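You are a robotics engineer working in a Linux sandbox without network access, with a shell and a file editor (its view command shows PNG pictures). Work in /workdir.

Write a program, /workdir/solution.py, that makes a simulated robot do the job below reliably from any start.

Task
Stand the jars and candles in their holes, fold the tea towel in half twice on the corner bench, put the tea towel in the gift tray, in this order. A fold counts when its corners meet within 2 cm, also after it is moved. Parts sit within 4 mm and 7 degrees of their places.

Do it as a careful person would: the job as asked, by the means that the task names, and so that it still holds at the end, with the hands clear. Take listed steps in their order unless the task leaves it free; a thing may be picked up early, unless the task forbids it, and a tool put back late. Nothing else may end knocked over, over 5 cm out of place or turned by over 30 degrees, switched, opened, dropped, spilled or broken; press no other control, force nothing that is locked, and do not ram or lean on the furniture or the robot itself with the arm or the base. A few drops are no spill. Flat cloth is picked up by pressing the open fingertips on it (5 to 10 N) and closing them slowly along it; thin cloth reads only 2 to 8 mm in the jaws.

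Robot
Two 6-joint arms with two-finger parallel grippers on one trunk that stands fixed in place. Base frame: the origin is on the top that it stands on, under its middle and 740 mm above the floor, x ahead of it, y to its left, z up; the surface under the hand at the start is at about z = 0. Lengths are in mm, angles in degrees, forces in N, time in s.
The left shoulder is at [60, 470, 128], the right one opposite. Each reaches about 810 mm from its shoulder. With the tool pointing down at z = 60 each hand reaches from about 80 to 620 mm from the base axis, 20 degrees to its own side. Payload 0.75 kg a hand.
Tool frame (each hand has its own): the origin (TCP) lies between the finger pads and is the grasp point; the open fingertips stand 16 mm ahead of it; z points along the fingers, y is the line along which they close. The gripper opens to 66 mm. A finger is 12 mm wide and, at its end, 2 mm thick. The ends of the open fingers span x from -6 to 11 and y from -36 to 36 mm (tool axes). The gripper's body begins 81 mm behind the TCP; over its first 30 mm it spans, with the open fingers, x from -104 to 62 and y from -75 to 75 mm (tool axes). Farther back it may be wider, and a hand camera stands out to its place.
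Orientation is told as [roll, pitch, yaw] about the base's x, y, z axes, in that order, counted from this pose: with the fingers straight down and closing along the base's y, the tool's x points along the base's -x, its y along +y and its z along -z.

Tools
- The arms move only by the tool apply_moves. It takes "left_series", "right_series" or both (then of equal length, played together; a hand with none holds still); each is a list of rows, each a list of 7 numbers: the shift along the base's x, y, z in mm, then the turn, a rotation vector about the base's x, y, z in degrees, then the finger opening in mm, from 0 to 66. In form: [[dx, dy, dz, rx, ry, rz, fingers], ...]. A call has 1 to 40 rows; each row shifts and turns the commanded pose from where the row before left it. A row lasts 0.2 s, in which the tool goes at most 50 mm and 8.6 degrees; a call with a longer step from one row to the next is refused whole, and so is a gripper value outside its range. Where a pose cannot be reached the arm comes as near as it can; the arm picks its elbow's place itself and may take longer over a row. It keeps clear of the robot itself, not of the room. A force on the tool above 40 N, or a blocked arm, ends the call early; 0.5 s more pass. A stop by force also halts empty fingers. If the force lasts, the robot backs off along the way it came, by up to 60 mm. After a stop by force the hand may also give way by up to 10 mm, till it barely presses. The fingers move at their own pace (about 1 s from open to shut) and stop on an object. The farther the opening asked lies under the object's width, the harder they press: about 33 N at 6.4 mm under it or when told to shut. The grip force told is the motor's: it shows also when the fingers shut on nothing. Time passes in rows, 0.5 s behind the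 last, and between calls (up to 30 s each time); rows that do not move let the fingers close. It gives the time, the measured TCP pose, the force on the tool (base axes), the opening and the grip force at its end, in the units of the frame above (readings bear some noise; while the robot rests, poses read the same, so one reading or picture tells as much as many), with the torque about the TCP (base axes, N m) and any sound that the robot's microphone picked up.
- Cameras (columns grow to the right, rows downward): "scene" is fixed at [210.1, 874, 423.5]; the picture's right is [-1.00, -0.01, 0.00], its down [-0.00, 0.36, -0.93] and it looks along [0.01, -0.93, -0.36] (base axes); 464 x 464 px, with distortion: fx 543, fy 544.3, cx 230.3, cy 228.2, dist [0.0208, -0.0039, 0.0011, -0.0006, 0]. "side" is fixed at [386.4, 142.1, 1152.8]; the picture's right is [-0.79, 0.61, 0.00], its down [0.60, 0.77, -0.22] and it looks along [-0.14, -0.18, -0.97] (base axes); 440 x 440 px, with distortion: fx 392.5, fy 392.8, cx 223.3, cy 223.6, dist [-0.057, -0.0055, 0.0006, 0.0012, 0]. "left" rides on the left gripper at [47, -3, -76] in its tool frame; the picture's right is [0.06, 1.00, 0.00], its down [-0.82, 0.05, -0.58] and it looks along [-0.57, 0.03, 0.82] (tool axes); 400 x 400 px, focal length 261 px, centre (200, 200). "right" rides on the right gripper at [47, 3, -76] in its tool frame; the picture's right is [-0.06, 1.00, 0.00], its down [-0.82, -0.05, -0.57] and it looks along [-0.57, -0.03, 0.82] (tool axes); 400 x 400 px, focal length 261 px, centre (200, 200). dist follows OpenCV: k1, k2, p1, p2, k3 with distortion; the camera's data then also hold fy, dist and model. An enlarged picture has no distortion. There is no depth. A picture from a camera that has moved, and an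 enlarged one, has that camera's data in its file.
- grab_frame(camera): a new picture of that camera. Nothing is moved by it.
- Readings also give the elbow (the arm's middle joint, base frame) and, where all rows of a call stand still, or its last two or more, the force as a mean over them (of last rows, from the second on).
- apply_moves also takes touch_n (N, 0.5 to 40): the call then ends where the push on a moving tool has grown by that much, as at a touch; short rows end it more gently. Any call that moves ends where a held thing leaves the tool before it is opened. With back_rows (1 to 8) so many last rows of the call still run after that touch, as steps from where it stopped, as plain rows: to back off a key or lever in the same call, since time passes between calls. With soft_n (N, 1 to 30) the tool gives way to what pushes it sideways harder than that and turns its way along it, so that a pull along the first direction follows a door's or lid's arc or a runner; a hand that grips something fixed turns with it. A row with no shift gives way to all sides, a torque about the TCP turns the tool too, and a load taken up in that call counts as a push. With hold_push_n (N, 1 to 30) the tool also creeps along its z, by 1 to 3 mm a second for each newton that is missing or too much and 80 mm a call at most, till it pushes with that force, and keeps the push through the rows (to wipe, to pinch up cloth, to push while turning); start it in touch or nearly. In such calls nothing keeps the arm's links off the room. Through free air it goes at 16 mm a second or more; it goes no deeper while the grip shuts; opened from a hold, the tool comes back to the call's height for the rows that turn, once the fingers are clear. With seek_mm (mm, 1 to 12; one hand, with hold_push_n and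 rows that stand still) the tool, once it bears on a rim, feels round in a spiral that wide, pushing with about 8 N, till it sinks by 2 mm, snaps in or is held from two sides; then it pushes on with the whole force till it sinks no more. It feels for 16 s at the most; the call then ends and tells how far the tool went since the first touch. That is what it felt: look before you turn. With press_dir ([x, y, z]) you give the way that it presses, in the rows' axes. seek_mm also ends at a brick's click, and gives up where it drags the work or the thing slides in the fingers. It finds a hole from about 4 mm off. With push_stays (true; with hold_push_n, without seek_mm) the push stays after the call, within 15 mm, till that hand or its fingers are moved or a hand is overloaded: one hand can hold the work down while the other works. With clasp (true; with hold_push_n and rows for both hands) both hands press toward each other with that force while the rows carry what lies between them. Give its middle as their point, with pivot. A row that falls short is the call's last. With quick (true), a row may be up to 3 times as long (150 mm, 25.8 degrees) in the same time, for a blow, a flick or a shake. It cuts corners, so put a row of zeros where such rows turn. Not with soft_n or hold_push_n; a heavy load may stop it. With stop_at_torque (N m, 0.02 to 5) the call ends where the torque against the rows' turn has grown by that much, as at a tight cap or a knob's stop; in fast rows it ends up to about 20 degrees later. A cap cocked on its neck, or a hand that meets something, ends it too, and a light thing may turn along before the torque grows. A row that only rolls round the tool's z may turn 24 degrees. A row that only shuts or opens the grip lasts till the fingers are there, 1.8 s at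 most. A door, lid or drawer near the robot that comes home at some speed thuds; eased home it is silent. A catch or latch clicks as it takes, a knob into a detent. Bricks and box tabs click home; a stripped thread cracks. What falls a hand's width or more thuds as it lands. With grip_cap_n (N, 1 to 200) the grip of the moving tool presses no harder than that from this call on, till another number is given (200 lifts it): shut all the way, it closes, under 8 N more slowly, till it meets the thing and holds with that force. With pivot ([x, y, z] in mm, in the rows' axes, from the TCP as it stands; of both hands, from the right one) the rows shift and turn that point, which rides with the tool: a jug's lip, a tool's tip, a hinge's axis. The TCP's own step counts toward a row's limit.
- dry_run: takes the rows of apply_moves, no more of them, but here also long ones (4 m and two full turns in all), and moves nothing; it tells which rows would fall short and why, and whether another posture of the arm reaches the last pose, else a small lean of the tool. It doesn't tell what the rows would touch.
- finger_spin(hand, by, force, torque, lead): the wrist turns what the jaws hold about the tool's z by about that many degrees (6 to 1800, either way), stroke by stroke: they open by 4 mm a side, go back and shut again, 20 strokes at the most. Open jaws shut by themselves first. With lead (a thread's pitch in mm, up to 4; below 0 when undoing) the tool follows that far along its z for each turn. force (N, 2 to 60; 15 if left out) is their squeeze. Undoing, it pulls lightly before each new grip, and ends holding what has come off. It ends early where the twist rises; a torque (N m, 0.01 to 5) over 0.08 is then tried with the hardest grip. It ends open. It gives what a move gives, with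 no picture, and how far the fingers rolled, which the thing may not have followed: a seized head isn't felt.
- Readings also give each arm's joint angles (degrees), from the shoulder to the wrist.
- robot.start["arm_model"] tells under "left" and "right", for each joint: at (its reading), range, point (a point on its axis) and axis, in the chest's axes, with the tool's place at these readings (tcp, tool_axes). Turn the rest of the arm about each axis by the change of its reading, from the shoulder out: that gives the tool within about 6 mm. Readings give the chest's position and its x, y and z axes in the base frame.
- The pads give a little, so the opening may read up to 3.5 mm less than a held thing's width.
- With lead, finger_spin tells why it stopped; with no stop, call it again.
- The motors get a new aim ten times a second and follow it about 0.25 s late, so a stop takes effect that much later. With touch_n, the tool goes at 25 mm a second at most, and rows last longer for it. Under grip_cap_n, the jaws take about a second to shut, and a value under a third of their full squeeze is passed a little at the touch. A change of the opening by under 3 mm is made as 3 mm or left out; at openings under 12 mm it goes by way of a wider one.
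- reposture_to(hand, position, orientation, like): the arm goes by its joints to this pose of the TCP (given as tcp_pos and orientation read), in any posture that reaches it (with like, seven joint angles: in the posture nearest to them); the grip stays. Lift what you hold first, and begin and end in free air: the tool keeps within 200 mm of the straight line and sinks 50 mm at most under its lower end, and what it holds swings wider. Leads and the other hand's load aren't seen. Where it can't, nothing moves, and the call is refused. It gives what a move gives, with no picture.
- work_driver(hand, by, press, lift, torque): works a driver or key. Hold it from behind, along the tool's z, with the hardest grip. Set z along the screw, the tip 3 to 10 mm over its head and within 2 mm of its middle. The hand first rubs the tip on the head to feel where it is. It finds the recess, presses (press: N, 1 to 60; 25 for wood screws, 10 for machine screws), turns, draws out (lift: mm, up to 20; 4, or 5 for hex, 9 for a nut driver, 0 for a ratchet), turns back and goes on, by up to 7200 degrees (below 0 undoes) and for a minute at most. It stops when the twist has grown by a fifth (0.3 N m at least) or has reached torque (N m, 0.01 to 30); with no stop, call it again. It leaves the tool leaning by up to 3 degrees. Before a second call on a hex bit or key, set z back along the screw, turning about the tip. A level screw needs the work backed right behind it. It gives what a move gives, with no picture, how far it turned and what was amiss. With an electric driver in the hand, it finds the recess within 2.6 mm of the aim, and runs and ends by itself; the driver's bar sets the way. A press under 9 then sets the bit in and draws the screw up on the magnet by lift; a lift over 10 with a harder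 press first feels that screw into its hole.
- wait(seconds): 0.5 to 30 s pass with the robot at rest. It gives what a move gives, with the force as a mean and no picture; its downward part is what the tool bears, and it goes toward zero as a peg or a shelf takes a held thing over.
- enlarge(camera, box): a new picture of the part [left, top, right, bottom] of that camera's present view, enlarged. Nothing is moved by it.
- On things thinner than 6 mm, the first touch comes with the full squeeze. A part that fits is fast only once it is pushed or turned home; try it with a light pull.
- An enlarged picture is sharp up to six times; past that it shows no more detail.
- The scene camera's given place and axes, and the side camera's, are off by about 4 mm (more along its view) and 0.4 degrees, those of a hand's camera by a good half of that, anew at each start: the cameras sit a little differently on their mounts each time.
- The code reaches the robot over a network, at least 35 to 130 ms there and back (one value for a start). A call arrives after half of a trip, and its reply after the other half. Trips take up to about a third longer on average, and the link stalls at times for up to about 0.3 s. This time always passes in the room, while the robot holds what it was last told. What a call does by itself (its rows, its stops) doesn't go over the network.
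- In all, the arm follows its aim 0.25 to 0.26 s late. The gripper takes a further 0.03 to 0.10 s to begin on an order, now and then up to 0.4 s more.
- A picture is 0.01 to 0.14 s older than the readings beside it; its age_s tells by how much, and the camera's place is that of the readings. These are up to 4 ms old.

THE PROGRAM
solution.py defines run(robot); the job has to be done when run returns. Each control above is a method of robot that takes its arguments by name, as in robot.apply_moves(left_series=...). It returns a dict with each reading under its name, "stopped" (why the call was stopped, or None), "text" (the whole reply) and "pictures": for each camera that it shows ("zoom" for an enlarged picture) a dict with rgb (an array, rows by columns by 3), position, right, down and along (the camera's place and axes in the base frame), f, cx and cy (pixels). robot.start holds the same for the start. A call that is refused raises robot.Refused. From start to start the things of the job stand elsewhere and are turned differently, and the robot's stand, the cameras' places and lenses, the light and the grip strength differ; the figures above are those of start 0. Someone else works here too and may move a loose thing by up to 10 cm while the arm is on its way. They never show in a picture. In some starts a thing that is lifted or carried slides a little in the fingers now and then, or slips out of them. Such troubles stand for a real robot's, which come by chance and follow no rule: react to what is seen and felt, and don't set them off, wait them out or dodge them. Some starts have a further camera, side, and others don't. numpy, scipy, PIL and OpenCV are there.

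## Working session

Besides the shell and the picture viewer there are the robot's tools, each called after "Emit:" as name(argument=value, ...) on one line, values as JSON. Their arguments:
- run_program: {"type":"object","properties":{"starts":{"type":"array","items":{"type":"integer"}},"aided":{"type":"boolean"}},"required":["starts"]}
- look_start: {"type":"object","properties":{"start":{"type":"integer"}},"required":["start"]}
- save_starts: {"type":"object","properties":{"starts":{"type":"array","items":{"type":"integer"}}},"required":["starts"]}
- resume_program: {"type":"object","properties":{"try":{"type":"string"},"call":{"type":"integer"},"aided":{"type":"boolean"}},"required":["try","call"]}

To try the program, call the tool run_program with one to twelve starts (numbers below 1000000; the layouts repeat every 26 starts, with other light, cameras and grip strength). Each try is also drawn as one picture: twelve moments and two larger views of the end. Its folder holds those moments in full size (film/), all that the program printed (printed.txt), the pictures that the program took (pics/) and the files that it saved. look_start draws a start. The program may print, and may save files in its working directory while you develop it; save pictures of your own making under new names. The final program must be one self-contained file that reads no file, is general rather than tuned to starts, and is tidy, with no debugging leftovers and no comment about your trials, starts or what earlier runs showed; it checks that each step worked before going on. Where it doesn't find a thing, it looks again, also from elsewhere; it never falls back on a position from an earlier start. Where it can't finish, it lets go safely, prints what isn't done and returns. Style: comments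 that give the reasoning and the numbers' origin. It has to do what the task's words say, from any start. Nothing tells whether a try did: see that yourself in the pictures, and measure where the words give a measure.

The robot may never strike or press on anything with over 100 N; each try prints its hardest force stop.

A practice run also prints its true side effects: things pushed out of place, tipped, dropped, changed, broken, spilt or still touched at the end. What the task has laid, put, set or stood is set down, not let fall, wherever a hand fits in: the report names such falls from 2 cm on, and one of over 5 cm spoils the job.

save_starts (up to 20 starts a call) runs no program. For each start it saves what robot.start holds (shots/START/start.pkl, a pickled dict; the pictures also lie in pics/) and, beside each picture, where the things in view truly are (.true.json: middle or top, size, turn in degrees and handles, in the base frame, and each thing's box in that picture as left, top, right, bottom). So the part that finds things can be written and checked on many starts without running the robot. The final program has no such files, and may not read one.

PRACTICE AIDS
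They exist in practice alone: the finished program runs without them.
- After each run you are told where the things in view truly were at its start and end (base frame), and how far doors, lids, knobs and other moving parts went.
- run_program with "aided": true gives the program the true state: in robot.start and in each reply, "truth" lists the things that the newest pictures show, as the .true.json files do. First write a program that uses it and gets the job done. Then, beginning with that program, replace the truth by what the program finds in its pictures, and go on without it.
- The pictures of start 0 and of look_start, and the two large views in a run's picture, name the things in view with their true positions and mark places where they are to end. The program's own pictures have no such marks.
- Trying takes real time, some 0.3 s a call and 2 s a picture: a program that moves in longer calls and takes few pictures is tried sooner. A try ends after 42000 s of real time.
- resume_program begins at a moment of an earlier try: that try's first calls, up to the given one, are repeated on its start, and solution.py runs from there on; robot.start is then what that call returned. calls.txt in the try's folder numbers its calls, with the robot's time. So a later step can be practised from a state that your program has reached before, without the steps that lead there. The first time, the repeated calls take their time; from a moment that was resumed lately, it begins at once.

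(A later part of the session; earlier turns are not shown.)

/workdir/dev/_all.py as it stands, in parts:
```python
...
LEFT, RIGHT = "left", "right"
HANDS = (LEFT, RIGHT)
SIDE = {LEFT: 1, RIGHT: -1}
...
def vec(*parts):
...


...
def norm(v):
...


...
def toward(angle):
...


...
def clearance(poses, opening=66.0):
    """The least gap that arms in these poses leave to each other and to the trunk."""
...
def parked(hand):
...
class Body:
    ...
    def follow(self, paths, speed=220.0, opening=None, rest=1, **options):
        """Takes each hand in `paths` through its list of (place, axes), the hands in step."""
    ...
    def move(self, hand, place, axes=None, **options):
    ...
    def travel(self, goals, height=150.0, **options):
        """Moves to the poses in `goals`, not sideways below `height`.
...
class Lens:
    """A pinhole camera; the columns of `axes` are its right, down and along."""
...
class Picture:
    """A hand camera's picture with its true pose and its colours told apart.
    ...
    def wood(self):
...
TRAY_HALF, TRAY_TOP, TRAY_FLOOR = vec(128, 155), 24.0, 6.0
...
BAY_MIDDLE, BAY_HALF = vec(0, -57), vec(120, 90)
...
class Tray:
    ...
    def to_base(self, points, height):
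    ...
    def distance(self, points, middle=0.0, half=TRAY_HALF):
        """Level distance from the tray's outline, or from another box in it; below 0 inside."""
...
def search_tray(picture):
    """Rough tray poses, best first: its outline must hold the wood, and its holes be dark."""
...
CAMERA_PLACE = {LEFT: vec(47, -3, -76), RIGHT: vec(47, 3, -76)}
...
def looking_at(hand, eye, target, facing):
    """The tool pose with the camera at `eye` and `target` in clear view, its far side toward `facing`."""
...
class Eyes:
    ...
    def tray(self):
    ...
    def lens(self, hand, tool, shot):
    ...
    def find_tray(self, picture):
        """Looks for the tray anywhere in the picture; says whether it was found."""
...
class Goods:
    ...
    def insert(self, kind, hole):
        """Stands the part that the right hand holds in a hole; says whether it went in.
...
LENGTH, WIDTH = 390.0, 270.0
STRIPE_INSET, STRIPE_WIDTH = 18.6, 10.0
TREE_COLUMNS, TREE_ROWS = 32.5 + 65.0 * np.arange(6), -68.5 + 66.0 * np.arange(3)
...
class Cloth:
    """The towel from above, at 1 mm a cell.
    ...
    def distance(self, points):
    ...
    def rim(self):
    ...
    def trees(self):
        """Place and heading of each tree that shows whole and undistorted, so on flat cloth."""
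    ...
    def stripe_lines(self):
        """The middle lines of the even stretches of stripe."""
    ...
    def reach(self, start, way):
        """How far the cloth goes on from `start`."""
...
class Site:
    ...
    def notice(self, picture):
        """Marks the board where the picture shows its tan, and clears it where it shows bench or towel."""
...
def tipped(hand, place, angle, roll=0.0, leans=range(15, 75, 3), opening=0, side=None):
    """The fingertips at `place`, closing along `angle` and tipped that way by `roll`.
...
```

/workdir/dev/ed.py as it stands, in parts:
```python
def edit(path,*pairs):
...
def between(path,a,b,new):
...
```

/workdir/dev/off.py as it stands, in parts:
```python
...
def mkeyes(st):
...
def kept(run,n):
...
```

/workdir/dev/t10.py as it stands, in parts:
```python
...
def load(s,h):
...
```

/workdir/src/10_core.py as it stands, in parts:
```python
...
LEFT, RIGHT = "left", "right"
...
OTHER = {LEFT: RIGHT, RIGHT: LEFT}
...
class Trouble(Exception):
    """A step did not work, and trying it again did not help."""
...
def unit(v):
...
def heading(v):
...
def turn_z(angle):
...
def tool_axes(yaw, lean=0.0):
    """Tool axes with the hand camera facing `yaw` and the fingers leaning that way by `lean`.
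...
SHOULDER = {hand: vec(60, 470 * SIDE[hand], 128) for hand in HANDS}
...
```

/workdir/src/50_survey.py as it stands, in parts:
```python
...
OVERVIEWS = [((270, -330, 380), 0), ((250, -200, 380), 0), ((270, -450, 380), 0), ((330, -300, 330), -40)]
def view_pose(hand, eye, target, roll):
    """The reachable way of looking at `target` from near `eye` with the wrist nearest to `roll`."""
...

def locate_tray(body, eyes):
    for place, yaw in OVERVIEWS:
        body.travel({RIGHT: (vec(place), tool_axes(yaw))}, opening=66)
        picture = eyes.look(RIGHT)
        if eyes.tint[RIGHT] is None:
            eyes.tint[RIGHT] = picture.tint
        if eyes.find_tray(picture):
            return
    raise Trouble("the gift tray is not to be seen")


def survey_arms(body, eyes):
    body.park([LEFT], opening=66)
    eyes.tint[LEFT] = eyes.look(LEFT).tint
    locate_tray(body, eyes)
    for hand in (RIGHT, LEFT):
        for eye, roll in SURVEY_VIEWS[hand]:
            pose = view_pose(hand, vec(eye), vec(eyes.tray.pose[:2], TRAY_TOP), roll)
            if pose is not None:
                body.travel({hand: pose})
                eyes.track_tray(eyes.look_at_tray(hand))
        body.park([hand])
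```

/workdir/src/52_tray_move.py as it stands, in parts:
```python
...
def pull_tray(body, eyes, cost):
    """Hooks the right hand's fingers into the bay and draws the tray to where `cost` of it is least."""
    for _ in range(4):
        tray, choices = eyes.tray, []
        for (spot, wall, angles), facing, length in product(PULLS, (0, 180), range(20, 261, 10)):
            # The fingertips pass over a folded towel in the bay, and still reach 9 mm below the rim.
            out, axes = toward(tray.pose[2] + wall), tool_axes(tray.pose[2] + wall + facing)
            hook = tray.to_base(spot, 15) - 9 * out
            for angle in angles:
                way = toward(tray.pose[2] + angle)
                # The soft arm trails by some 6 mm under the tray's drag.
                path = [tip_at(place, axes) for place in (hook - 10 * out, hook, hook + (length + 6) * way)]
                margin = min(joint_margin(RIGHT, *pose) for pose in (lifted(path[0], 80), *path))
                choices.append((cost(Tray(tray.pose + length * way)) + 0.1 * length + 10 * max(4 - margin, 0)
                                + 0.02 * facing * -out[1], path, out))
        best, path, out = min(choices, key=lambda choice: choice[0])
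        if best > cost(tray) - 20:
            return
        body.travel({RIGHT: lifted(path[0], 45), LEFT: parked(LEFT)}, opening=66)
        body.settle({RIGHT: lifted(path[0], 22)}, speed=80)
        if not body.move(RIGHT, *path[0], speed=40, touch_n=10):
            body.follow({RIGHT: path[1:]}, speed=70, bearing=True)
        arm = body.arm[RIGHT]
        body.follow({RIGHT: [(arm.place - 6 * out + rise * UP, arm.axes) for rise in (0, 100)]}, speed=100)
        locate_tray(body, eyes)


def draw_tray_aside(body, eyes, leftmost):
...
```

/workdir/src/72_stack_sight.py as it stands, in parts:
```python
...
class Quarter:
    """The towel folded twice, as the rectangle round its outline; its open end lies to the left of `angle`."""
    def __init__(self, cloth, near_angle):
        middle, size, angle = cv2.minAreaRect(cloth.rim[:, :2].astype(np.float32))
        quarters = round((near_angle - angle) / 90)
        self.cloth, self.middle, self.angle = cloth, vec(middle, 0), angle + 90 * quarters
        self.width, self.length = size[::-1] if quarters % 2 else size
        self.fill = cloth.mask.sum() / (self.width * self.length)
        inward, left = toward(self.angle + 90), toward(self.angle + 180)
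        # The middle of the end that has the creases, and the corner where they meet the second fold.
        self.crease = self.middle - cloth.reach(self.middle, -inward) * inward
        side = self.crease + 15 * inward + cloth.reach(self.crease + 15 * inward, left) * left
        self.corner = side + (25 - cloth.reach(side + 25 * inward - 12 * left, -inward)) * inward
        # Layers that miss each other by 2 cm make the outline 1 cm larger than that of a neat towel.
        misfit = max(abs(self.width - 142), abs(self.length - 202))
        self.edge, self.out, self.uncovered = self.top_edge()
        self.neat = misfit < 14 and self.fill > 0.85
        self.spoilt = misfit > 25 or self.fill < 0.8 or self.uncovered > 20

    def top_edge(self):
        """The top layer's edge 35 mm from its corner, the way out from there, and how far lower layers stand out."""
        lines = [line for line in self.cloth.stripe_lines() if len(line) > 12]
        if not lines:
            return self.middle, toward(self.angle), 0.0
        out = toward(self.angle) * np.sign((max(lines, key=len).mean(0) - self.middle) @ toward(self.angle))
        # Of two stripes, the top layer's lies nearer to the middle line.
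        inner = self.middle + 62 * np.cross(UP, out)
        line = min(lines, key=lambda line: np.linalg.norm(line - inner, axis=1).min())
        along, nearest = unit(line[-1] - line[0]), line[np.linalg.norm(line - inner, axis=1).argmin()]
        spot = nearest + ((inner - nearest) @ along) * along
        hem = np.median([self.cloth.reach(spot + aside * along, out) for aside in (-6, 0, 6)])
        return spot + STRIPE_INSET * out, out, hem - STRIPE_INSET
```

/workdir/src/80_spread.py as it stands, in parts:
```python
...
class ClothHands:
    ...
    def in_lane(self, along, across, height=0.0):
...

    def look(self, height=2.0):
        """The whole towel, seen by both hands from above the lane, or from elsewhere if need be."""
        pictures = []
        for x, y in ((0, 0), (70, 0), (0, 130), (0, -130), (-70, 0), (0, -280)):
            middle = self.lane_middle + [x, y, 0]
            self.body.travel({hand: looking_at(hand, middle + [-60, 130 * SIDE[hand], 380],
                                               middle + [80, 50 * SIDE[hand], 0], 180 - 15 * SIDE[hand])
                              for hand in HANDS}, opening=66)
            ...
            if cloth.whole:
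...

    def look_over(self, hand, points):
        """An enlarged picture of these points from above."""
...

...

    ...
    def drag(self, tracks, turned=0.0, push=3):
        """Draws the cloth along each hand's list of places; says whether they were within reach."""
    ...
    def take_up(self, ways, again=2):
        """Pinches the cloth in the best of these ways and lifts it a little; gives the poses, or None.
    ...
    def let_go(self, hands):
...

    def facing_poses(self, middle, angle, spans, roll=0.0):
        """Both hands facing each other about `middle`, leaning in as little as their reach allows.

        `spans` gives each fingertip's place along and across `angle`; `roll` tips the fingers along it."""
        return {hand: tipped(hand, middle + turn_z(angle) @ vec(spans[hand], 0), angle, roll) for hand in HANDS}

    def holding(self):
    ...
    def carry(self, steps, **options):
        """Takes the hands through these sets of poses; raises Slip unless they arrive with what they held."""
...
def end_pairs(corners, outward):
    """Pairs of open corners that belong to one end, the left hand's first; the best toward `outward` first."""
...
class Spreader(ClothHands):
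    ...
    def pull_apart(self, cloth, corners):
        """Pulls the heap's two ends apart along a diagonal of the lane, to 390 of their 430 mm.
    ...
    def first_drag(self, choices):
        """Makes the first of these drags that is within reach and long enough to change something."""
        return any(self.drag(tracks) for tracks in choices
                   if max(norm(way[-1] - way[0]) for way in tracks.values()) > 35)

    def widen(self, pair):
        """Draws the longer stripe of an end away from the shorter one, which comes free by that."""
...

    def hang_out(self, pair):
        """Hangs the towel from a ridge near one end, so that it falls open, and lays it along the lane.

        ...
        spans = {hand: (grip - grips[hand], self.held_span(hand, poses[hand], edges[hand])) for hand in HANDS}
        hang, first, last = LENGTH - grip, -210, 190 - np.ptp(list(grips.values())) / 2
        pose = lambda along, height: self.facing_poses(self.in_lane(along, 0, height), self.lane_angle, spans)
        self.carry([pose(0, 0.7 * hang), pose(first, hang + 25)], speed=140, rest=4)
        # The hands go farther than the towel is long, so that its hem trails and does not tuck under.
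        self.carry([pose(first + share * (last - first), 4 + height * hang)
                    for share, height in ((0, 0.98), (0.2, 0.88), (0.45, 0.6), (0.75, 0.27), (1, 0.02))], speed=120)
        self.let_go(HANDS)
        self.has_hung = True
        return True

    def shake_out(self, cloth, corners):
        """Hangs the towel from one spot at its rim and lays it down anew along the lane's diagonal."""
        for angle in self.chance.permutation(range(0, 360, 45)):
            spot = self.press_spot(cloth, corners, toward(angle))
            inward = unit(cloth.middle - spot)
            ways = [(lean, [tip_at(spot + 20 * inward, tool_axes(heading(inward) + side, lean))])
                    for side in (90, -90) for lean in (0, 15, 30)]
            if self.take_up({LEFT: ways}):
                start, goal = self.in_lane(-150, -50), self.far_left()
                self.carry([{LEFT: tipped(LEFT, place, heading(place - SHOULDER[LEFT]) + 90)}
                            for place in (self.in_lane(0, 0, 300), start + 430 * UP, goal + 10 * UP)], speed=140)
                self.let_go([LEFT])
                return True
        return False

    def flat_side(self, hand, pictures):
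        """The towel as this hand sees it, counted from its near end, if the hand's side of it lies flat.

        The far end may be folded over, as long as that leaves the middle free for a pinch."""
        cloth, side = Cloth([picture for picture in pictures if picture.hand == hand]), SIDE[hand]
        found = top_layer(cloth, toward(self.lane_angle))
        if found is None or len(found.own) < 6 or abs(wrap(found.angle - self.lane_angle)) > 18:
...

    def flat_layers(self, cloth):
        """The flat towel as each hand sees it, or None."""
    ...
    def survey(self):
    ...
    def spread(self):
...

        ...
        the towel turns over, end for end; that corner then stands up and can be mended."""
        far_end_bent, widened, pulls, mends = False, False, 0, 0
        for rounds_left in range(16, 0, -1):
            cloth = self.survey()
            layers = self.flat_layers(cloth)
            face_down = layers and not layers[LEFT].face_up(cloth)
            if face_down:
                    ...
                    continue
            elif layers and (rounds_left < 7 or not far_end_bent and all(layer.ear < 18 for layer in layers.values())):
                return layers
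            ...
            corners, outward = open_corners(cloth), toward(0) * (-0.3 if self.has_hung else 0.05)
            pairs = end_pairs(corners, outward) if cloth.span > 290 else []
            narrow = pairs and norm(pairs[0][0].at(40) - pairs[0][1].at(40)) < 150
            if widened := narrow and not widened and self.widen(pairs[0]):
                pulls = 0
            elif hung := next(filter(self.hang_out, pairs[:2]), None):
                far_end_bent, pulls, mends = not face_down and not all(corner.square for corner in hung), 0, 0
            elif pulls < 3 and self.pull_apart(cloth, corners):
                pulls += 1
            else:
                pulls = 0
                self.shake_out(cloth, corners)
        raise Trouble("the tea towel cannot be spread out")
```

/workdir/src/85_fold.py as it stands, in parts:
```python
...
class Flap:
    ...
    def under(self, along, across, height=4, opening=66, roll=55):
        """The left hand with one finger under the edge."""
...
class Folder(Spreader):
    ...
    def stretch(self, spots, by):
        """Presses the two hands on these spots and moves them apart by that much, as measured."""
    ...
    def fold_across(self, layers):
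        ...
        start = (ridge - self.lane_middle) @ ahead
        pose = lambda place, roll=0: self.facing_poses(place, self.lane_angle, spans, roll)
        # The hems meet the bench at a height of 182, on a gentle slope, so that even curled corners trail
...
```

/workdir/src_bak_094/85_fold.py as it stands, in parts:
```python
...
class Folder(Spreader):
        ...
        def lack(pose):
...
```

View /workdir/viz/a.png

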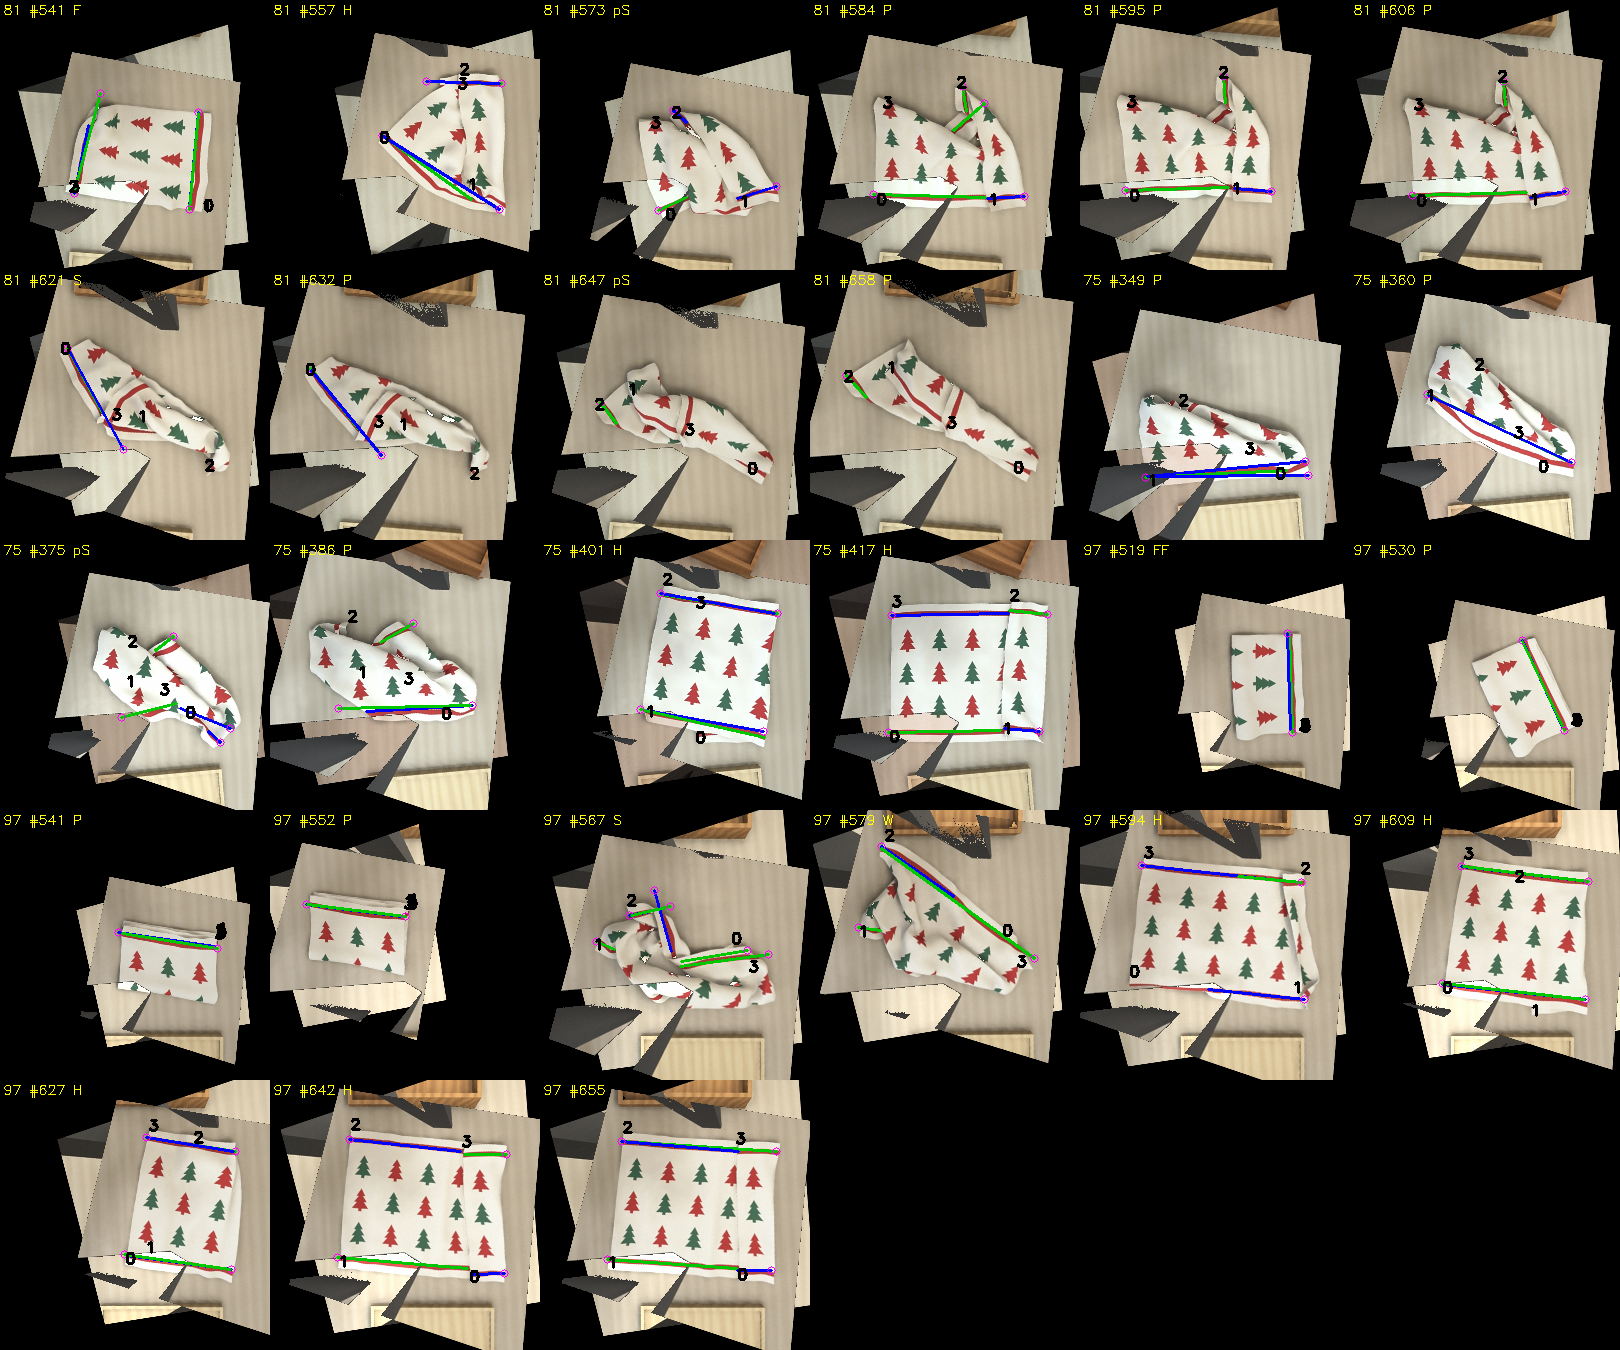

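```bash
cd /workdir
cat dev/ed.py; python3 - <<'E'
import sys; sys.path.insert(0,'dev')
from ed import *
between('src/72_stack_sight.py','        self.edge, self.out, self.uncovered = self.top_edge()','ZZZZ','') if False else None
edit('src/72_stack_sight.py',
('''        self.edge, self.out, self.uncovered = self.top_edge()
        self.neat = misfit < 14 and self.fill > 0.85
        self.spoilt = misfit > 25 or self.fill < 0.8 or self.uncovered > 20

    def top_edge(self):
        """The top layer's edge 35 mm from its corner, the way out from there, and how far lower layers stand out."""
        lines = [line for line in self.cloth.stripe_lines() if len(line) > 12]
        if not lines:
            return self.middle, toward(self.angle), 0.0
        out = toward(self.angle) * np.sign((max(lines, key=len).mean(0) - self.middle) @ toward(self.angle))
''','''        self.uncovered = self.overhang = 0.0
        if lines := [line for line in cloth.stripe_lines() if len(line) > 12]:
            self.measure_top(lines)
        self.neat = misfit < 14 and self.fill > 0.85
        # Layers that stand out at the open end lie askew, and their corners twice that far apart.
        self.spoilt = misfit > 25 or self.fill < 0.8 or self.uncovered > 20 or self.overhang > 9.5

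    def measure_top(self, lines):
        """Finds the top layer's `edge` 35 mm from its corner and the way `out` from there.

        Lower layers stand out by `uncovered` beyond that edge, and by `overhang` beyond the open end."""
        cloth = self.cloth
        out = toward(self.angle) * np.sign((max(lines, key=len).mean(0) - self.middle) @ toward(self.angle))
'''),
('''        hem = np.median([self.cloth.reach(spot + aside * along, out) for aside in (-6, 0, 6)])
        return spot + STRIPE_INSET * out, out, hem - STRIPE_INSET
''','''        self.edge, self.out = spot + STRIPE_INSET * out, out
        self.uncovered = np.median([cloth.reach(spot + aside * along, out) for aside in (-6, 0, 6)]) - STRIPE_INSET
        along *= np.sign(along @ (inner - self.middle))
        for tree, _ in cloth.trees():
            if norm(tree - inner) < 30:
                self.overhang = cloth.reach(spot + ((tree - spot) @ along) * along - 8 * out, along) - TREE_COLUMNS[0]
'''))
E
cat > dev/t134.py <<'E'
# overhang in the bay against truth
import sys,re,os; sys.path.insert(0,'/workdir/dev')
from off import *
def cleanpic(f,hand):
    j=json.load(open(f[:-3]+'json')); ax=Rotation.from_matrix(np.array([j['right'],j['down'],j['along']]).T).as_matrix()
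    b,e=EYES; A=ax@e.mount[hand][1].T; tool=(vec(j['position'])-A@CAMERA_PLACE[hand],A)
    return lambda tint: Picture(hand,cv2.imread(f)[:,:,::-1],Lens(vec(j['position']),ax,j['f'],vec(j['cx'],j['cy'])),tool,66,tint)
EYES=mkeyes(0)
if __name__=='__main__':
  for d in sorted(sum((glob.glob(f'/workdir/runs/{r}_start*') for r in sys.argv[1:]),[])):
    r=d.split('/')[-1]; out=[]
    if not os.path.exists(d+'/notes.txt'):
        tint=cleanpic(sorted(glob.glob(d+'/pics/*_right.png'))[1],RIGHT)(None).tint
        p=cleanpic(sorted(glob.glob(d+'/pics/*_zoom.png'))[-1],RIGHT)(tint); c=Cloth([p],12.0)
        _,s,a=cv2.minAreaRect(c.rim[:,:2].astype(np.float32)); q=Quarter(c,a if s[0]<s[1] else a+90)
        print(r,'over %.1f unc %.1f len %.0f'%(q.overhang,q.uncovered,q.length)); continue
    for l in open(d+'/notes.txt'):
        m=re.search(r'QUARTER \[(\d+)\].*\((-?\d+),(-?\d+),0\)\', (-?\d+)',l)
        if not m: continue
        p=kept(r,int(m.group(1)))
        if p.hand!=RIGHT: continue
        C=np.array(re.findall(r'\((-?\d+),(-?\d+),(-?\d+)\)',l),float)[-4:]; a=float(m.group(4)); q=Quarter(Cloth([p],12.0),a)
        u=toward(a+90); u=u*np.sign((C.mean(0)-q.middle)@u)
        out.append('over %.1f (true %.0f) unc %.0f g%d'%(q.overhang,((C-C[3])@u).max(),q.uncovered,max(norm(x-y) for x in C for y in C)))
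    print(r,' | '.join(out))
E
python3 dev/t134.py 146 148 154 162 163
```

```text
def edit(path,*pairs):
    s=open(path).read()
    for a,b in pairs:
        assert a in s,(path,a[:60]); s=s.replace(a,b)
    open(path,'w').write(s)
def between(path,a,b,new):
    s=open(path).read(); i=s.index(a); j=s.index(b,i) if b else len(s); open(path,'w').write(s[:i]+new+s[j:])
146_start52 over 2.5 (true 0) unc 5 g9 | over 3.0 (true 0) unc 5 g9
146_start61 over -0.5 (true 0) unc 9 g13 | over -2.0 (true 0) unc 9 g13
146_start62 over 1.5 (true 0) unc 8 g13 | over 2.0 (true 0) unc 8 g13
146_start72 over 1.0 (true 2) unc 10 g11 | over 1.5 (true 3) unc 10 g11
146_start73 over 3.5 (true 2) unc 12 g17 | over 3.0 (true 2) unc 13 g17
146_start74 over -2.0 (true 0) unc 16 g91 | over -0.5 (true 0) unc 17 g91
146_start75 
146_start77 over -0.5 (true 0) unc 7 g8 | over -0.5 (true 0) unc 7 g8
148_start79 over 1.0 (true 0) unc 9 g10 | over 1.5 (true 0) unc 9 g10
148_start80 over 2.5 (true 0) unc 12 g12 | over 3.0 (true 0) unc 11 g12
148_start81 
148_start82 over 1.0 (true 6) unc 19 g27 | over -0.5 (true 7) unc 19 g26
148_start83 over -1.0 (true 1) unc 9 g11 | over -2.0 (true 1) unc 8 g11
148_start84 over 2.5 (true 5) unc 10 g13 | over 2.0 (true 5) unc 10 g13
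148_start85 over 2.5 (true 2) unc 8 g9 | over 2.5 (true 2) unc 8 g9
148_start86 over 6.5 (true 6) unc 7 g17 | over 7.0 (true 6) unc 6 g17
154_start89 over 1.0 (true 0) unc 17 g28 | over 0.5 (true 0) unc 16 g27
154_start90 over 0.5 (true 0) unc 8 g15 | over 0.0 (true 0) unc 8 g13
154_start91 over 1.0 (true 0) unc 15 g30 | over 1.0 (true 0) unc 15 g30
154_start92 over 4.0 (true 0) unc 7 g11 | over 2.5 (true 0) unc 7 g10
154_start93 
154_start94 over 1.5 (true 0) unc 7 g13 | over 0.5 (true 0) unc 6 g11
154_start95 over 3.5 (true 0) unc 16 g24 | over 2.0 (true 0) unc 17 g24
154_start96 over -1.0 (true 0) unc 17 g22 | over -1.5 (true 0) unc 17 g22
162_start100 over 3.0 (true 2) unc 20 g24 | over 1.5 (true 7) unc 1 g16 | over 2.5 (true 7) unc 2 g17
162_start101 
162_start102 over 0.5 (true 0) unc 8 g13 | over -0.5 (true 0) unc 8 g12
162_start103 over 3.5 (true 0) unc 11 g14 | over 4.5 (true 0) unc 11 g14 | over 2.0 (true 4) unc 6 g9
162_start104 over 0.5 (true 0) unc 9 g14 | over 0.0 (true 0) unc 9 g14
162_start105 over 0.5 (true 0) unc 11 g14 | over 0.0 (true 0) unc 10 g13
162_start107 over 0.5 (true 3) unc 5 g12 | over -0.5 (true 3) unc 3 g12
162_start108 
162_start109 over 1.5 (true 0) unc 12 g20 | over 1.5 (true 0) unc 5 g9 | over 1.0 (true 0) unc 5 g10
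162_start97 over 3.5 (true 0) unc 13 g20 | over 2.5 (true 0) unc 2 g10 | over 3.0 (true 0) unc 5 g10
162_start98 over 2.0 (true 0) unc 9 g14 | over 2.0 (true 0) unc 10 g13
162_start99 over 4.0 (true 1) unc 15 g19 | over 2.0 (true 7) unc 10 g19 | over 4.5 (true 3) unc 7 g19
163_start110 over 3.5 unc 6.9 len 203
163_start111 over 13.5 unc 8.4 len 214
163_start112 over 1.5 unc 8.9 len 203
163_start114 over 2.5 unc 6.4 len 200
163_start115 over 3.5 unc 0.4 len 202
163_start116 over -0.5 unc 6.9 len 206
163_start117 over 0.0 unc 4.9 len 205
163_start118 over 1.5 unc 7.4 len 200
163_start119 over 7.5 unc 7.4 len 210
163_start120 over 1.0 unc 7.9 len 211
```

```bash
cd /workdir; python3 - <<'E'
import sys; sys.path.insert(0,'dev')
from ed import *
edit('src/72_stack_sight.py',
('''                self.overhang = cloth.reach(spot + ((tree - spot) @ along) * along - 8 * out, along) - TREE_COLUMNS[0]
''','''                abreast = spot + ((tree - spot) @ along) * along
                self.overhang = max(cloth.reach(abreast + by * out, along) for by in (-12, 0, 12)) - TREE_COLUMNS[0]
'''),('self.uncovered > 20 or self.overhang > 9.5','self.uncovered > 14 or self.overhang > 8'))
E
python3 dev/t134.py 148 162 163 | sed 's/ | .* | / | /'; cat src/10_core.py | sed -n '60,182p'
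```

```text
148_start79 over 4.0 (true 0) unc 9 g10 | over 3.5 (true 0) unc 9 g10
148_start80 over 5.0 (true 0) unc 12 g12 | over 5.0 (true 0) unc 11 g12
148_start81 
148_start82 over 6.5 (true 6) unc 19 g27 | over 6.0 (true 7) unc 19 g26
148_start83 over 1.0 (true 1) unc 9 g11 | over 1.0 (true 1) unc 8 g11
148_start84 over 5.5 (true 5) unc 10 g13 | over 5.5 (true 5) unc 10 g13
148_start85 over 4.5 (true 2) unc 8 g9 | over 4.5 (true 2) unc 8 g9
148_start86 over 9.0 (true 6) unc 7 g17 | over 9.5 (true 6) unc 6 g17
162_start100 over 5.0 (true 2) unc 20 g24 | over 4.5 (true 7) unc 2 g17
162_start101 
162_start102 over 2.5 (true 0) unc 8 g13 | over 1.5 (true 0) unc 8 g12
162_start103 over 5.0 (true 0) unc 11 g14 | over 4.0 (true 4) unc 6 g9
162_start104 over 2.5 (true 0) unc 9 g14 | over 2.5 (true 0) unc 9 g14
162_start105 over 2.0 (true 0) unc 11 g14 | over 1.5 (true 0) unc 10 g13
162_start107 over 3.5 (true 3) unc 5 g12 | over 2.5 (true 3) unc 3 g12
162_start108 
162_start109 over 3.5 (true 0) unc 12 g20 | over 4.5 (true 0) unc 5 g10
162_start97 over 5.0 (true 0) unc 13 g20 | over 5.0 (true 0) unc 5 g10
162_start98 over 4.5 (true 0) unc 9 g14 | over 4.0 (true 0) unc 10 g13
162_start99 over 5.0 (true 1) unc 15 g19 | over 6.0 (true 3) unc 7 g19
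163_start110 over 6.5 unc 6.9 len 203
163_start111 over 13.5 unc 8.4 len 214
163_start112 over 3.0 unc 8.9 len 203
163_start114 over 6.0 unc 6.4 len 200
163_start115 over 5.0 unc 0.4 len 202
163_start116 over 2.5 unc 6.9 len 206
163_start117 over 2.0 unc 4.9 len 205
163_start118 over 3.0 unc 7.4 len 200
163_start119 over 9.0 unc 7.4 len 210
163_start120 over 3.5 unc 7.9 len 211
    return np.array([np.cos(np.radians(angle)), np.sin(np.radians(angle)), 0.0])


def turn(rotvec):
    return cv2.Rodrigues(np.radians(np.asarray(rotvec, float)))[0]


def rotvec(matrix):
    return Rotation.from_matrix(matrix).as_rotvec(degrees=True)


def turn_y(angle):
    return turn([0, angle, 0])


def turn_z(angle):
    return turn([0, 0, angle])


FINGERS_DOWN = np.diag([-1.0, 1.0, -1.0])


def tool_axes(yaw, lean=0.0):
    """Tool axes with the hand camera facing `yaw` and the fingers leaning that way by `lean`.

    The lean is about the closing line, so both fingertips stay at one height."""
    return turn_z(yaw) @ turn_y(-lean) @ FINGERS_DOWN


# ---------------------------------------------------------------- arm kinematics

# From robot.start["arm_model"]: the elbow lies 300 mm along and 60 mm ahead of the upper arm,
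# the wrist's middle 300 mm beyond it and the TCP 200 mm beyond that.
SHOULDER = {hand: vec(60, 470 * SIDE[hand], 128) for hand in HANDS}
UPPER_ARM, FOREARM, HAND_LENGTH = vec(60, 0, 300), 300.0, 200.0
FINGERTIP = 16.0
# The joints' ranges with a margin. The shoulder leans back by 28 degrees at most, which keeps
# the elbow off the wall and the cabinet; the wrist stays off its singular straight posture.
JOINT_LOW = vec(-40, -28, 19, -145, 12, -168)
JOINT_HIGH = vec(115, 67, 163, 145, 122, 168)


def links(hand, q):
    """The axes of each link, and the places of elbow, wrist and TCP, at joint angles q."""
    s = -SIDE[hand]
    frames = [turn_z(s * q[0])]
    for step in (turn_y(q[1]), turn_y(q[2]), turn_z(s * q[3]), turn_y(q[4]), turn_z(s * q[5])):
        frames.append(frames[-1] @ step)
    elbow = SHOULDER[hand] + frames[1] @ UPPER_ARM
    wrist = elbow + FOREARM * frames[2][:, 2]
    return frames, elbow, wrist, wrist + HAND_LENGTH * frames[5][:, 2]


def joints(hand, place, axes):
    """Joint angles (elbow up) for a TCP pose; beyond reach, those of the stretched arm."""
    s = -SIDE[hand]
    w = place - HAND_LENGTH * axes[:, 2] - SHOULDER[hand]
    upper = norm(UPPER_ARM)
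    bend = np.arccos(np.clip((w @ w - upper ** 2 - FOREARM ** 2) / (2 * upper * FOREARM), -1, 1))
    rise = np.arctan2(np.hypot(w[0], w[1]), w[2]) - np.arctan2(
        FOREARM * np.sin(bend), upper + FOREARM * np.cos(bend))
    q1 = np.degrees(rise - np.arctan2(UPPER_ARM[0], UPPER_ARM[2]))
    pitch = np.degrees(rise + bend)
    m = (turn_z(heading(w)) @ turn_y(pitch)).T @ axes
    return vec(s * heading(w), q1, pitch - q1, s * heading(m[:, 2]),
               np.degrees(np.arccos(np.clip(m[2, 2], -1, 1))), s * heading((-m[2, 0], m[2, 1])))


def joint_margin(hand, place, axes):
    """Degrees left to the nearest end of a joint's range; below 0 if out of reach."""
    q = joints(hand, place, axes)
    return float(min((q - JOINT_LOW).min(), (JOINT_HIGH - q).min()))


def overreach(hand, place, axes):
    """How far the wrist has to come level toward the shoulder for the arm to be 9 mm short of straight."""
    wrist = place - HAND_LENGTH * axes[:, 2] - SHOULDER[hand]
    return max(norm(wrist[:2]) - np.sqrt(max(597 ** 2 - wrist[2] ** 2, 0)), 0)


def within_reach(hand, place, axes):
    """The pose, drawn in by its overreach."""
    outward = unit(on_bench(place - HAND_LENGTH * axes[:, 2] - SHOULDER[hand]))
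    return place - overreach(hand, place, axes) * outward, axes


def joint_lag(hand, q):
    """How far each joint's command stands from the joint: by weight, and either way by friction.

    Fitted to resting readings: both grow with the lever of the links that a joint carries."""
    frames, *places = links(hand, q)
    elbow, wrist, tcp = ((place - SHOULDER[hand]) @ frames[0][:, 0] / 400 for place in places)
    outer = 0.77 * wrist + 0.23 * tcp
    sag = vec(0, 0.45 * elbow + 0.9 * outer, 0.55 * (outer - elbow), 0, 0, 0)
    return -sag, vec(0.1, 0.42, 0.1, 0.06, 0.2, 0.08) + vec(0, 0.47, 0.8, 0, 0, 0) * abs(sag)


# The hand as balls (x, y, z, radius) in tool axes, from the given sizes and from pictures: one shut
# finger from its tip on; then the rail, motor, hand camera, the wide mount opposite to it, and wrist.
FINGER_BALLS = np.array([[4, 1, 8, 9], [2, 10, -15, 17], [-2, 17, -42, 25]], float)
HAND_BALLS = np.array([[-10, 55, -75, 38], [-10, -55, -75, 38], [-12, 0, -80, 38], [-15, 0, -115, 42],
                       [48, 0, -78, 18], [-65, 0, -120, 25], [-100, 0, -110, 28], [0, 0, -160, 45],
                       [0, 0, -200, 45]], float)
# The trunk: a post 100 mm high, and a mast that leans back from it.
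TRUNK_BALLS = np.array([[0, 0, z, 52] for z in (10, 45, 80)] + [[-0.3 * z, 0, 100 + z, 28] for z in range(30, 500, 35)])


def arm_balls(hand, place, axes, opening):
    _, elbow, wrist, _ = links(hand, joints(hand, place, axes))
    finger = FINGER_BALLS + [0, opening / 2, 0, 0]
    own = np.vstack([finger, finger * [1, -1, 1, 1], HAND_BALLS])
    forearm = [vec(wrist + share * (elbow - wrist), 35) for share in np.linspace(0.15, 1, 7)]
    return np.vstack([np.c_[place + own[:, :3] @ axes.T, own[:, 3]], forearm])


def ball_gap(these, those):
    return float((np.linalg.norm(these[:, None, :3] - those[:, :3], axis=2) - these[:, 3:] - those[:, 3]).min())


def clearance(poses, opening=66.0):
    """The least gap that arms in these poses leave to each other and to the trunk."""
    balls = [arm_balls(hand, *pose, opening) for hand, pose in poses.items()]
    return min(ball_gap(these, those) for these, those in combinations(balls + [TRUNK_BALLS], 2))
```

```bash
cd /workdir; cat > dev/t135.py <<'E'
import sys,re,os; sys.path.insert(0,'/workdir/dev')
from off import *
for angle in (0,30,60,90):
  for lean in (0,15,30,45):
    print(angle,lean,[int(clearance({h:tipped(h,vec(320,30,0)+SIDE[h]*d/2*toward(angle),angle,0,[lean]) for h in HANDS},44)) for d in (80,100,120,140,160,180,200)],
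      'facing each other',[int(clearance({h:tipped(h,vec(320,30,0)+SIDE[h]*d/2*toward(angle),angle-90,0,[lean]) for h in HANDS},44)) for d in (100,120,140,160,180,200,240)])
E
python3 dev/t135.py
```

```text
0 0 [-38, -46, -46, -35, -18, 0, 18] facing each other [-53, -64, -51, -37, -40, -48, -23]
0 15 [-43, -53, -53, -39, -21, -3, 16] facing each other [-51, -40, -51, -31, -11, 8, 48]
0 30 [-3, -7, -7, -2, 7, 21, 36] facing each other [-9, 10, 30, 50, 68, 60, 43]
0 45 [10, 20, 33, 37, 44, 53, 65] facing each other [47, 39, 31, 24, 16, 10, -2]
30 0 [-38, -46, -46, -35, -18, 0, 18] facing each other [-53, -64, -51, -37, -40, -48, -23]
30 15 [-43, -53, -53, -39, -21, -3, 16] facing each other [-51, -40, -51, -31, -11, 8, 48]
30 30 [-3, -7, -7, -2, 7, 21, 36] facing each other [-9, 10, 30, 50, 70, 87, 69]
30 45 [10, 20, 33, 37, 44, 53, 65] facing each other [75, 77, 72, 68, 65, 61, 51]
60 0 [-38, -46, -46, -35, -18, 0, 18] facing each other [-53, -64, -51, -37, -40, -48, -23]
60 15 [-43, -53, -53, -39, -21, -3, 16] facing each other [-51, -40, -51, -31, -11, 8, 48]
60 30 [-3, -7, -7, -2, 7, 21, 36] facing each other [-9, 10, 30, 50, 70, 90, 119]
60 45 [10, 20, 33, 37, 44, 53, 65] facing each other [75, 95, 115, 123, 121, 119, 117]
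90 0 [-38, -46, -46, -35, -18, 0, 18] facing each other [-53, -64, -51, -37, -40, -48, -23]
90 15 [-43, -53, -53, -39, -21, -3, 16] facing each other [-51, -40, -51, -31, -11, 8, 48]
90 30 [-3, -7, -7, -2, 7, 21, 36] facing each other [-9, 10, 30, 50, 70, 90, 130]
90 45 [10, 20, 33, 37, 44, 53, 65] facing each other [75, 95, 115, 135, 155, 175, 211]
```

```bash
cd /workdir; sed -n 1,58p src/10_core.py; python3 - <<'E'
import sys; sys.path.insert(0,'dev')
from ed import *
between('src/50_survey.py','def locate_tray','def survey_arms','''def locate_tray(body, eyes):
    """Finds the tray; where a picture shows too little of it, the next one is aimed at its wood."""
    for place, yaw in OVERVIEWS:
        pose = vec(place), tool_axes(yaw)
        for _ in range(2):
            body.travel({RIGHT: pose}, opening=66)
            picture = eyes.look(RIGHT)
            if eyes.tint[RIGHT] is None:
                eyes.tint[RIGHT] = picture.tint
            if eyes.find_tray(picture):
                return
            rough = search_tray(picture)
            if not (rough and (pose := view_pose(RIGHT, picture.lens.place, vec(rough[0][:2], TRAY_TOP), 30))):
                break
    raise Trouble("the gift tray is not to be seen")


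''')
edit('src/52_tray_move.py',('''        if not body.move(RIGHT, *path[0], speed=40, touch_n=10):
            body.follow({RIGHT: path[1:]}, speed=70, bearing=True)
        arm = body.arm[RIGHT]
''','''        arm = body.arm[RIGHT]
        if not body.move(RIGHT, *path[0], speed=40, touch_n=10):
            body.follow({RIGHT: path[1:]}, speed=70, bearing=True)
            tray.pose[:2] += (arm.place - path[1][0])[:2]
'''))
between('src/80_spread.py','    def look(self','    def look_over','''    def look(self):
        """The whole towel, seen by both hands from above the lane, or from elsewhere if need be."""
        def over_lane(x, y):
            middle = self.lane_middle + [x, y, 0]
            return {hand: looking_at(hand, middle + [-60, 130 * SIDE[hand], 380], middle + [80, 50 * SIDE[hand], 0],
                                     180 - 15 * SIDE[hand]) for hand in HANDS}

        bay, pictures = self.eyes.tray.to_base(BAY_MIDDLE, 0), []
        over_bay = {LEFT: parked(LEFT), RIGHT: looking_at(RIGHT, vec(320, bay[1] + 40, 420), bay, 0)}
        for poses in (over_lane(0, 0), over_lane(70, 0), over_bay, over_lane(0, 130), over_lane(0, -130),
                      over_lane(-70, 0), over_lane(0, -280)):
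            self.body.travel(poses, opening=66)
            pictures += [self.eyes.look(hand) for hand in HANDS]
            for picture in pictures[-2:]:
                self.site.notice(picture)
            cloth = Cloth(pictures)
            if cloth.whole:
                return Cloth(pictures + [self.eyes.look(hand, cloth.rim[::20], 50) for hand in HANDS])
        raise Trouble("the tea towel is not to be seen")

''')
edit('src/80_spread.py',('''    def facing_poses(self, middle, angle, spans, roll=0.0):''','''    def facing_poses(self, middle, spans, roll=0.0, least_lean=15):'''),
('''        `spans` gives each fingertip's place along and across `angle`; `roll` tips the fingers along it."""
        return {hand: tipped(hand, middle + turn_z(angle) @ vec(spans[hand], 0), angle, roll) for hand in HANDS}
''','''        `spans` gives each fingertip's place along and across the lane; `roll` tips the fingers along it."""
        return {hand: tipped(hand, middle + turn_z(self.lane_angle) @ vec(spans[hand], 0), self.lane_angle, roll,
                             range(least_lean, 75, 3)) for hand in HANDS}
'''),
('''        pose = lambda along, height: self.facing_poses(self.in_lane(along, 0, height), self.lane_angle, spans)
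        self.carry([pose(0, 0.7 * hang), pose(first, hang + 25)], speed=140, rest=4)
        # The hands go farther than the towel is long, so that its hem trails and does not tuck under.
        self.carry([pose(first + share * (last - first), 4 + height * hang)
                    for share, height in ((0, 0.98), (0.2, 0.88), (0.45, 0.6), (0.75, 0.27), (1, 0.02))], speed=120)
        self.let_go(HANDS)
        self.has_hung = True
        return True
''','''        self.lay_out(lambda along, height: self.facing_poses(self.in_lane(along, 0, height), spans),
                     LENGTH - grip, -210, 190 - np.ptp(list(grips.values())) / 2)
        return True

    def hang_by_edge(self, cloth, corners):
        """Hangs the towel from both ends of a stretch of stripe and lays it out sideways; says whether it did."""
        for line in sorted((line for line in cloth.stripe_lines() if len(line) > 30), key=len, reverse=True):
            line = line[::1 if line[-1][0] > line[0][0] else -1][4:-4][:56]
            far = LEFT if (line[-1] - line[0]) @ toward(70) > 0 else RIGHT
            grips = {far: (line[-1], line[-1] - line[-5]), OTHER[far]: (line[0], line[4] - line[0])}
            # The two pinches use up 40 mm of the stretch. Leaning by 36 degrees, the hands pass each other.
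            spans = {hand: ((2.5 * len(line) - 20) * (1 if hand == far else -1), 0) for hand in HANDS}
            side = np.sign(np.cross(line[-1] - line[0], line.mean(0) - cloth.middle)[2])
            pose = lambda across, height: self.facing_poses(self.in_lane(0, side * across, height), spans, 0, 36)
            last = next((across for across in range(140, 30, -20) if self.site.lack([pose(across, 10)], 0) < 4), None)
            ways = {hand: [(lean, [tipped(hand, spot, heading(way), 0, [lean])]) for lean in range(0, 43, 6)]
                    for hand, (spot, way) in grips.items()}
            if last and self.take_up(ways):
                self.lay_out(pose, 290, -160, last)
                return True
        return False
'''),
('''        hang, first, last = LENGTH - grip, -210, 190 - np.ptp(list(grips.values())) / 2
''',''),
('''    def hang_out(self, pair):''','''    def lay_out(self, pose, hang, first, last):
        """Lets that much of the towel hang, and lays it down from `first` to `last`; pose(along, height) holds it.

        The hands go farther than it is long, so that its hem trails and does not tuck under."""
        self.carry([pose(0, 0.7 * hang), pose(first, hang + 25)], speed=140, rest=4)
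        self.carry([pose(first + share * (last - first), 4 + height * hang)
                    for share, height in ((0, 0.98), (0.2, 0.88), (0.45, 0.6), (0.75, 0.27), (1, 0.02))], speed=120)
        self.let_go(HANDS)
        self.has_hung = True

    def hang_out(self, pair):'''),
('''        return any(self.drag(tracks) for tracks in choices
                   if max(norm(way[-1] - way[0]) for way in tracks.values()) > 35)
''','''        return any(self.drag(tracks) for tracks in choices
                   if max(norm(way[-1] - way[0]) for way in tracks.values()) > 35
                   and min(self.eyes.tray.distance(way[0]) for way in tracks.values()) > 0)
'''),
('''Makes the first of these drags that is within reach and long enough to change something.''','''Makes the first of these drags that is off the tray, within reach and long enough to change something.'''))
between('src/80_spread.py','    def shake_out','    def flat_side','''    def shake_out(self, cloth, corners):
        """Hangs the towel from one spot near its rim and lays it down anew in the lane; says whether it did.

        It is drawn away from the edge that is held, which thus comes to lie on top."""
        on_stripes = [line[len(line) // 2] for line in sorted(cloth.stripe_lines(), key=len, reverse=True)[:2]]
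        for spot in [*on_stripes, *self.chance.choice(cloth.rim, 8)]:
            hand, inward = min(HANDS, key=lambda hand: norm(spot - SHOULDER[hand])), unit(cloth.middle - spot)
            spot = spot + max(32 - cloth.reach(spot, -inward), 0) * inward
            spot[2] = TRAY_FLOOR if self.eyes.tray.distance(spot) < 0 else 0
            ways = [(abs(lean) + 40 * (side != SIDE[hand]), [tipped(hand, spot, heading(inward), 0, [lean], side=side)])
                    for side in (1, -1) for lean in (-10, 0, 15, 30)]
            if self.take_up({hand: ways}):
                hanging, lying = (tipped(hand, place, heading(place - SHOULDER[hand]) + 90 * SIDE[hand]) for place in (
                    self.in_lane(-130, -30 * SIDE[hand], 410), self.in_lane(160, 50 * SIDE[hand], 10)))
                self.body.travel({hand: hanging}, height=380, speed=160, rest=3)
                self.body.follow({hand: [lying]}, speed=140)
                self.let_go([hand])
                return True
        return False

''')
between('src/80_spread.py','        far_end_bent, widened, pulls, mends','            layers = self.flat_layers(cloth)\n            face_down','''        far_end_bent, widened, hangs, mends = False, False, 0, 0
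        remedies = cycle((self.pull_apart, self.hang_by_edge, self.pull_apart, self.hang_by_edge, self.shake_out))
        for done in range(26):
            cloth = self.survey()
            if self.eyes.tray.distance(cloth.middle) < 0 and self.shake_out(cloth, []):
                continue
''')
edit('src/80_spread.py',('''            elif layers and (rounds_left < 7 or not far_end_bent and all(layer.ear < 18 for layer in layers.values())):''',
'''            elif layers and (done > 14 or not far_end_bent and all(layer.ear < 18 for layer in layers.values())):'''),
('''            pairs = end_pairs(corners, outward) if cloth.span > 290 else []
''','''            hangs = 0 if layers else hangs
            pairs = end_pairs(corners, outward) if cloth.span > 290 and hangs < 4 else []
'''),
('''            if widened := narrow and not widened and self.widen(pairs[0]):
                pulls = 0
            elif hung := next(filter(self.hang_out, pairs[:2]), None):
                far_end_bent, pulls, mends = not face_down and not all(corner.square for corner in hung), 0, 0
            elif pulls < 3 and self.pull_apart(cloth, corners):
                pulls += 1
            else:
                pulls = 0
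                self.shake_out(cloth, corners)
''','''            if widened := narrow and not widened and self.widen(pairs[0]):
                continue
            if hung := next(filter(self.hang_out, pairs[:2]), None):
                far_end_bent, hangs, mends = not face_down and not all(corner.square for corner in hung), hangs + 1, 0
            elif any(next(remedies)(cloth, corners) for _ in range(5)):
                hangs = 0
'''))
edit('src/85_fold.py',('self.facing_poses(place, self.lane_angle, spans, roll)','self.facing_poses(place, spans, roll)'))
E
grep -n "self.look(\|\.look(h" src/*.py | head; grep -n itertools src/10_core.py
```

```text
"""Packs the gift tray: jars and candles into their holes, then the tea towel, folded twice, into its bay.

All is found by the two hand cameras. The arms are soft and misread their own poses, so views of
the tray, whose shape is known, first tell how they err. The parts go from the board to the tray
from hand to hand. The towel is spread out, folded twice and carried over; it is measured after
each step, and is spread out anew if a fold is spoilt.
"""

from itertools import combinations, product

import numpy as np
import cv2
from scipy import ndimage
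from scipy.spatial.transform import Rotation, Slerp

# All lengths are in mm, all angles in degrees, all places in the base frame.

LEFT, RIGHT = "left", "right"
HANDS = (LEFT, RIGHT)
SIDE = {LEFT: 1, RIGHT: -1}
OTHER = {LEFT: RIGHT, RIGHT: LEFT}
UP = np.array([0.0, 0.0, 1.0])


class Trouble(Exception):
    """A step did not work, and trying it again did not help."""


class Slip(Exception):
    """A hand missed the towel or lost it."""


# ---------------------------------------------------------------- geometry

def vec(*parts):
    return np.hstack(parts).astype(float)


def on_bench(v):
    return vec(v[:2], 0)


def norm(v):
    return float(np.linalg.norm(v))


def unit(v):
    return np.asarray(v, float) / max(norm(v), 1e-9)


def wrap(angle):
    return (angle + 180.0) % 360.0 - 180.0


def heading(v):
    return float(np.degrees(np.arctan2(v[1], v[0])))


src/45_eyes.py:81:        return self.look(hand, self.tray.to_base(corners, TRAY_TOP), 40)
src/60_parts.py:81:        return self.eyes.look(hand)
src/60_parts.py:116:            seen = standing_parts(self.eyes.look(hand), level)
src/60_parts.py:147:        held = self.in_hand(kind, self.eyes.look(hand))
src/60_parts.py:164:        return candle if wick_shows(self.eyes.look(hand, [candle.foot, end], 20), candle) else candle.reversed()
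src/80_spread.py:51:            pictures += [self.eyes.look(hand) for hand in HANDS]
src/80_spread.py:56:                return Cloth(pictures + [self.eyes.look(hand, cloth.rim[::20], 50) for hand in HANDS])
src/80_spread.py:71:        return self.eyes.look(hand, points, 15)
src/80_spread.py:74:        return Cloth([self.eyes.look(hand)], height)
src/80_spread.py:435:        cloth = self.look()
9:from itertools import combinations, product
```

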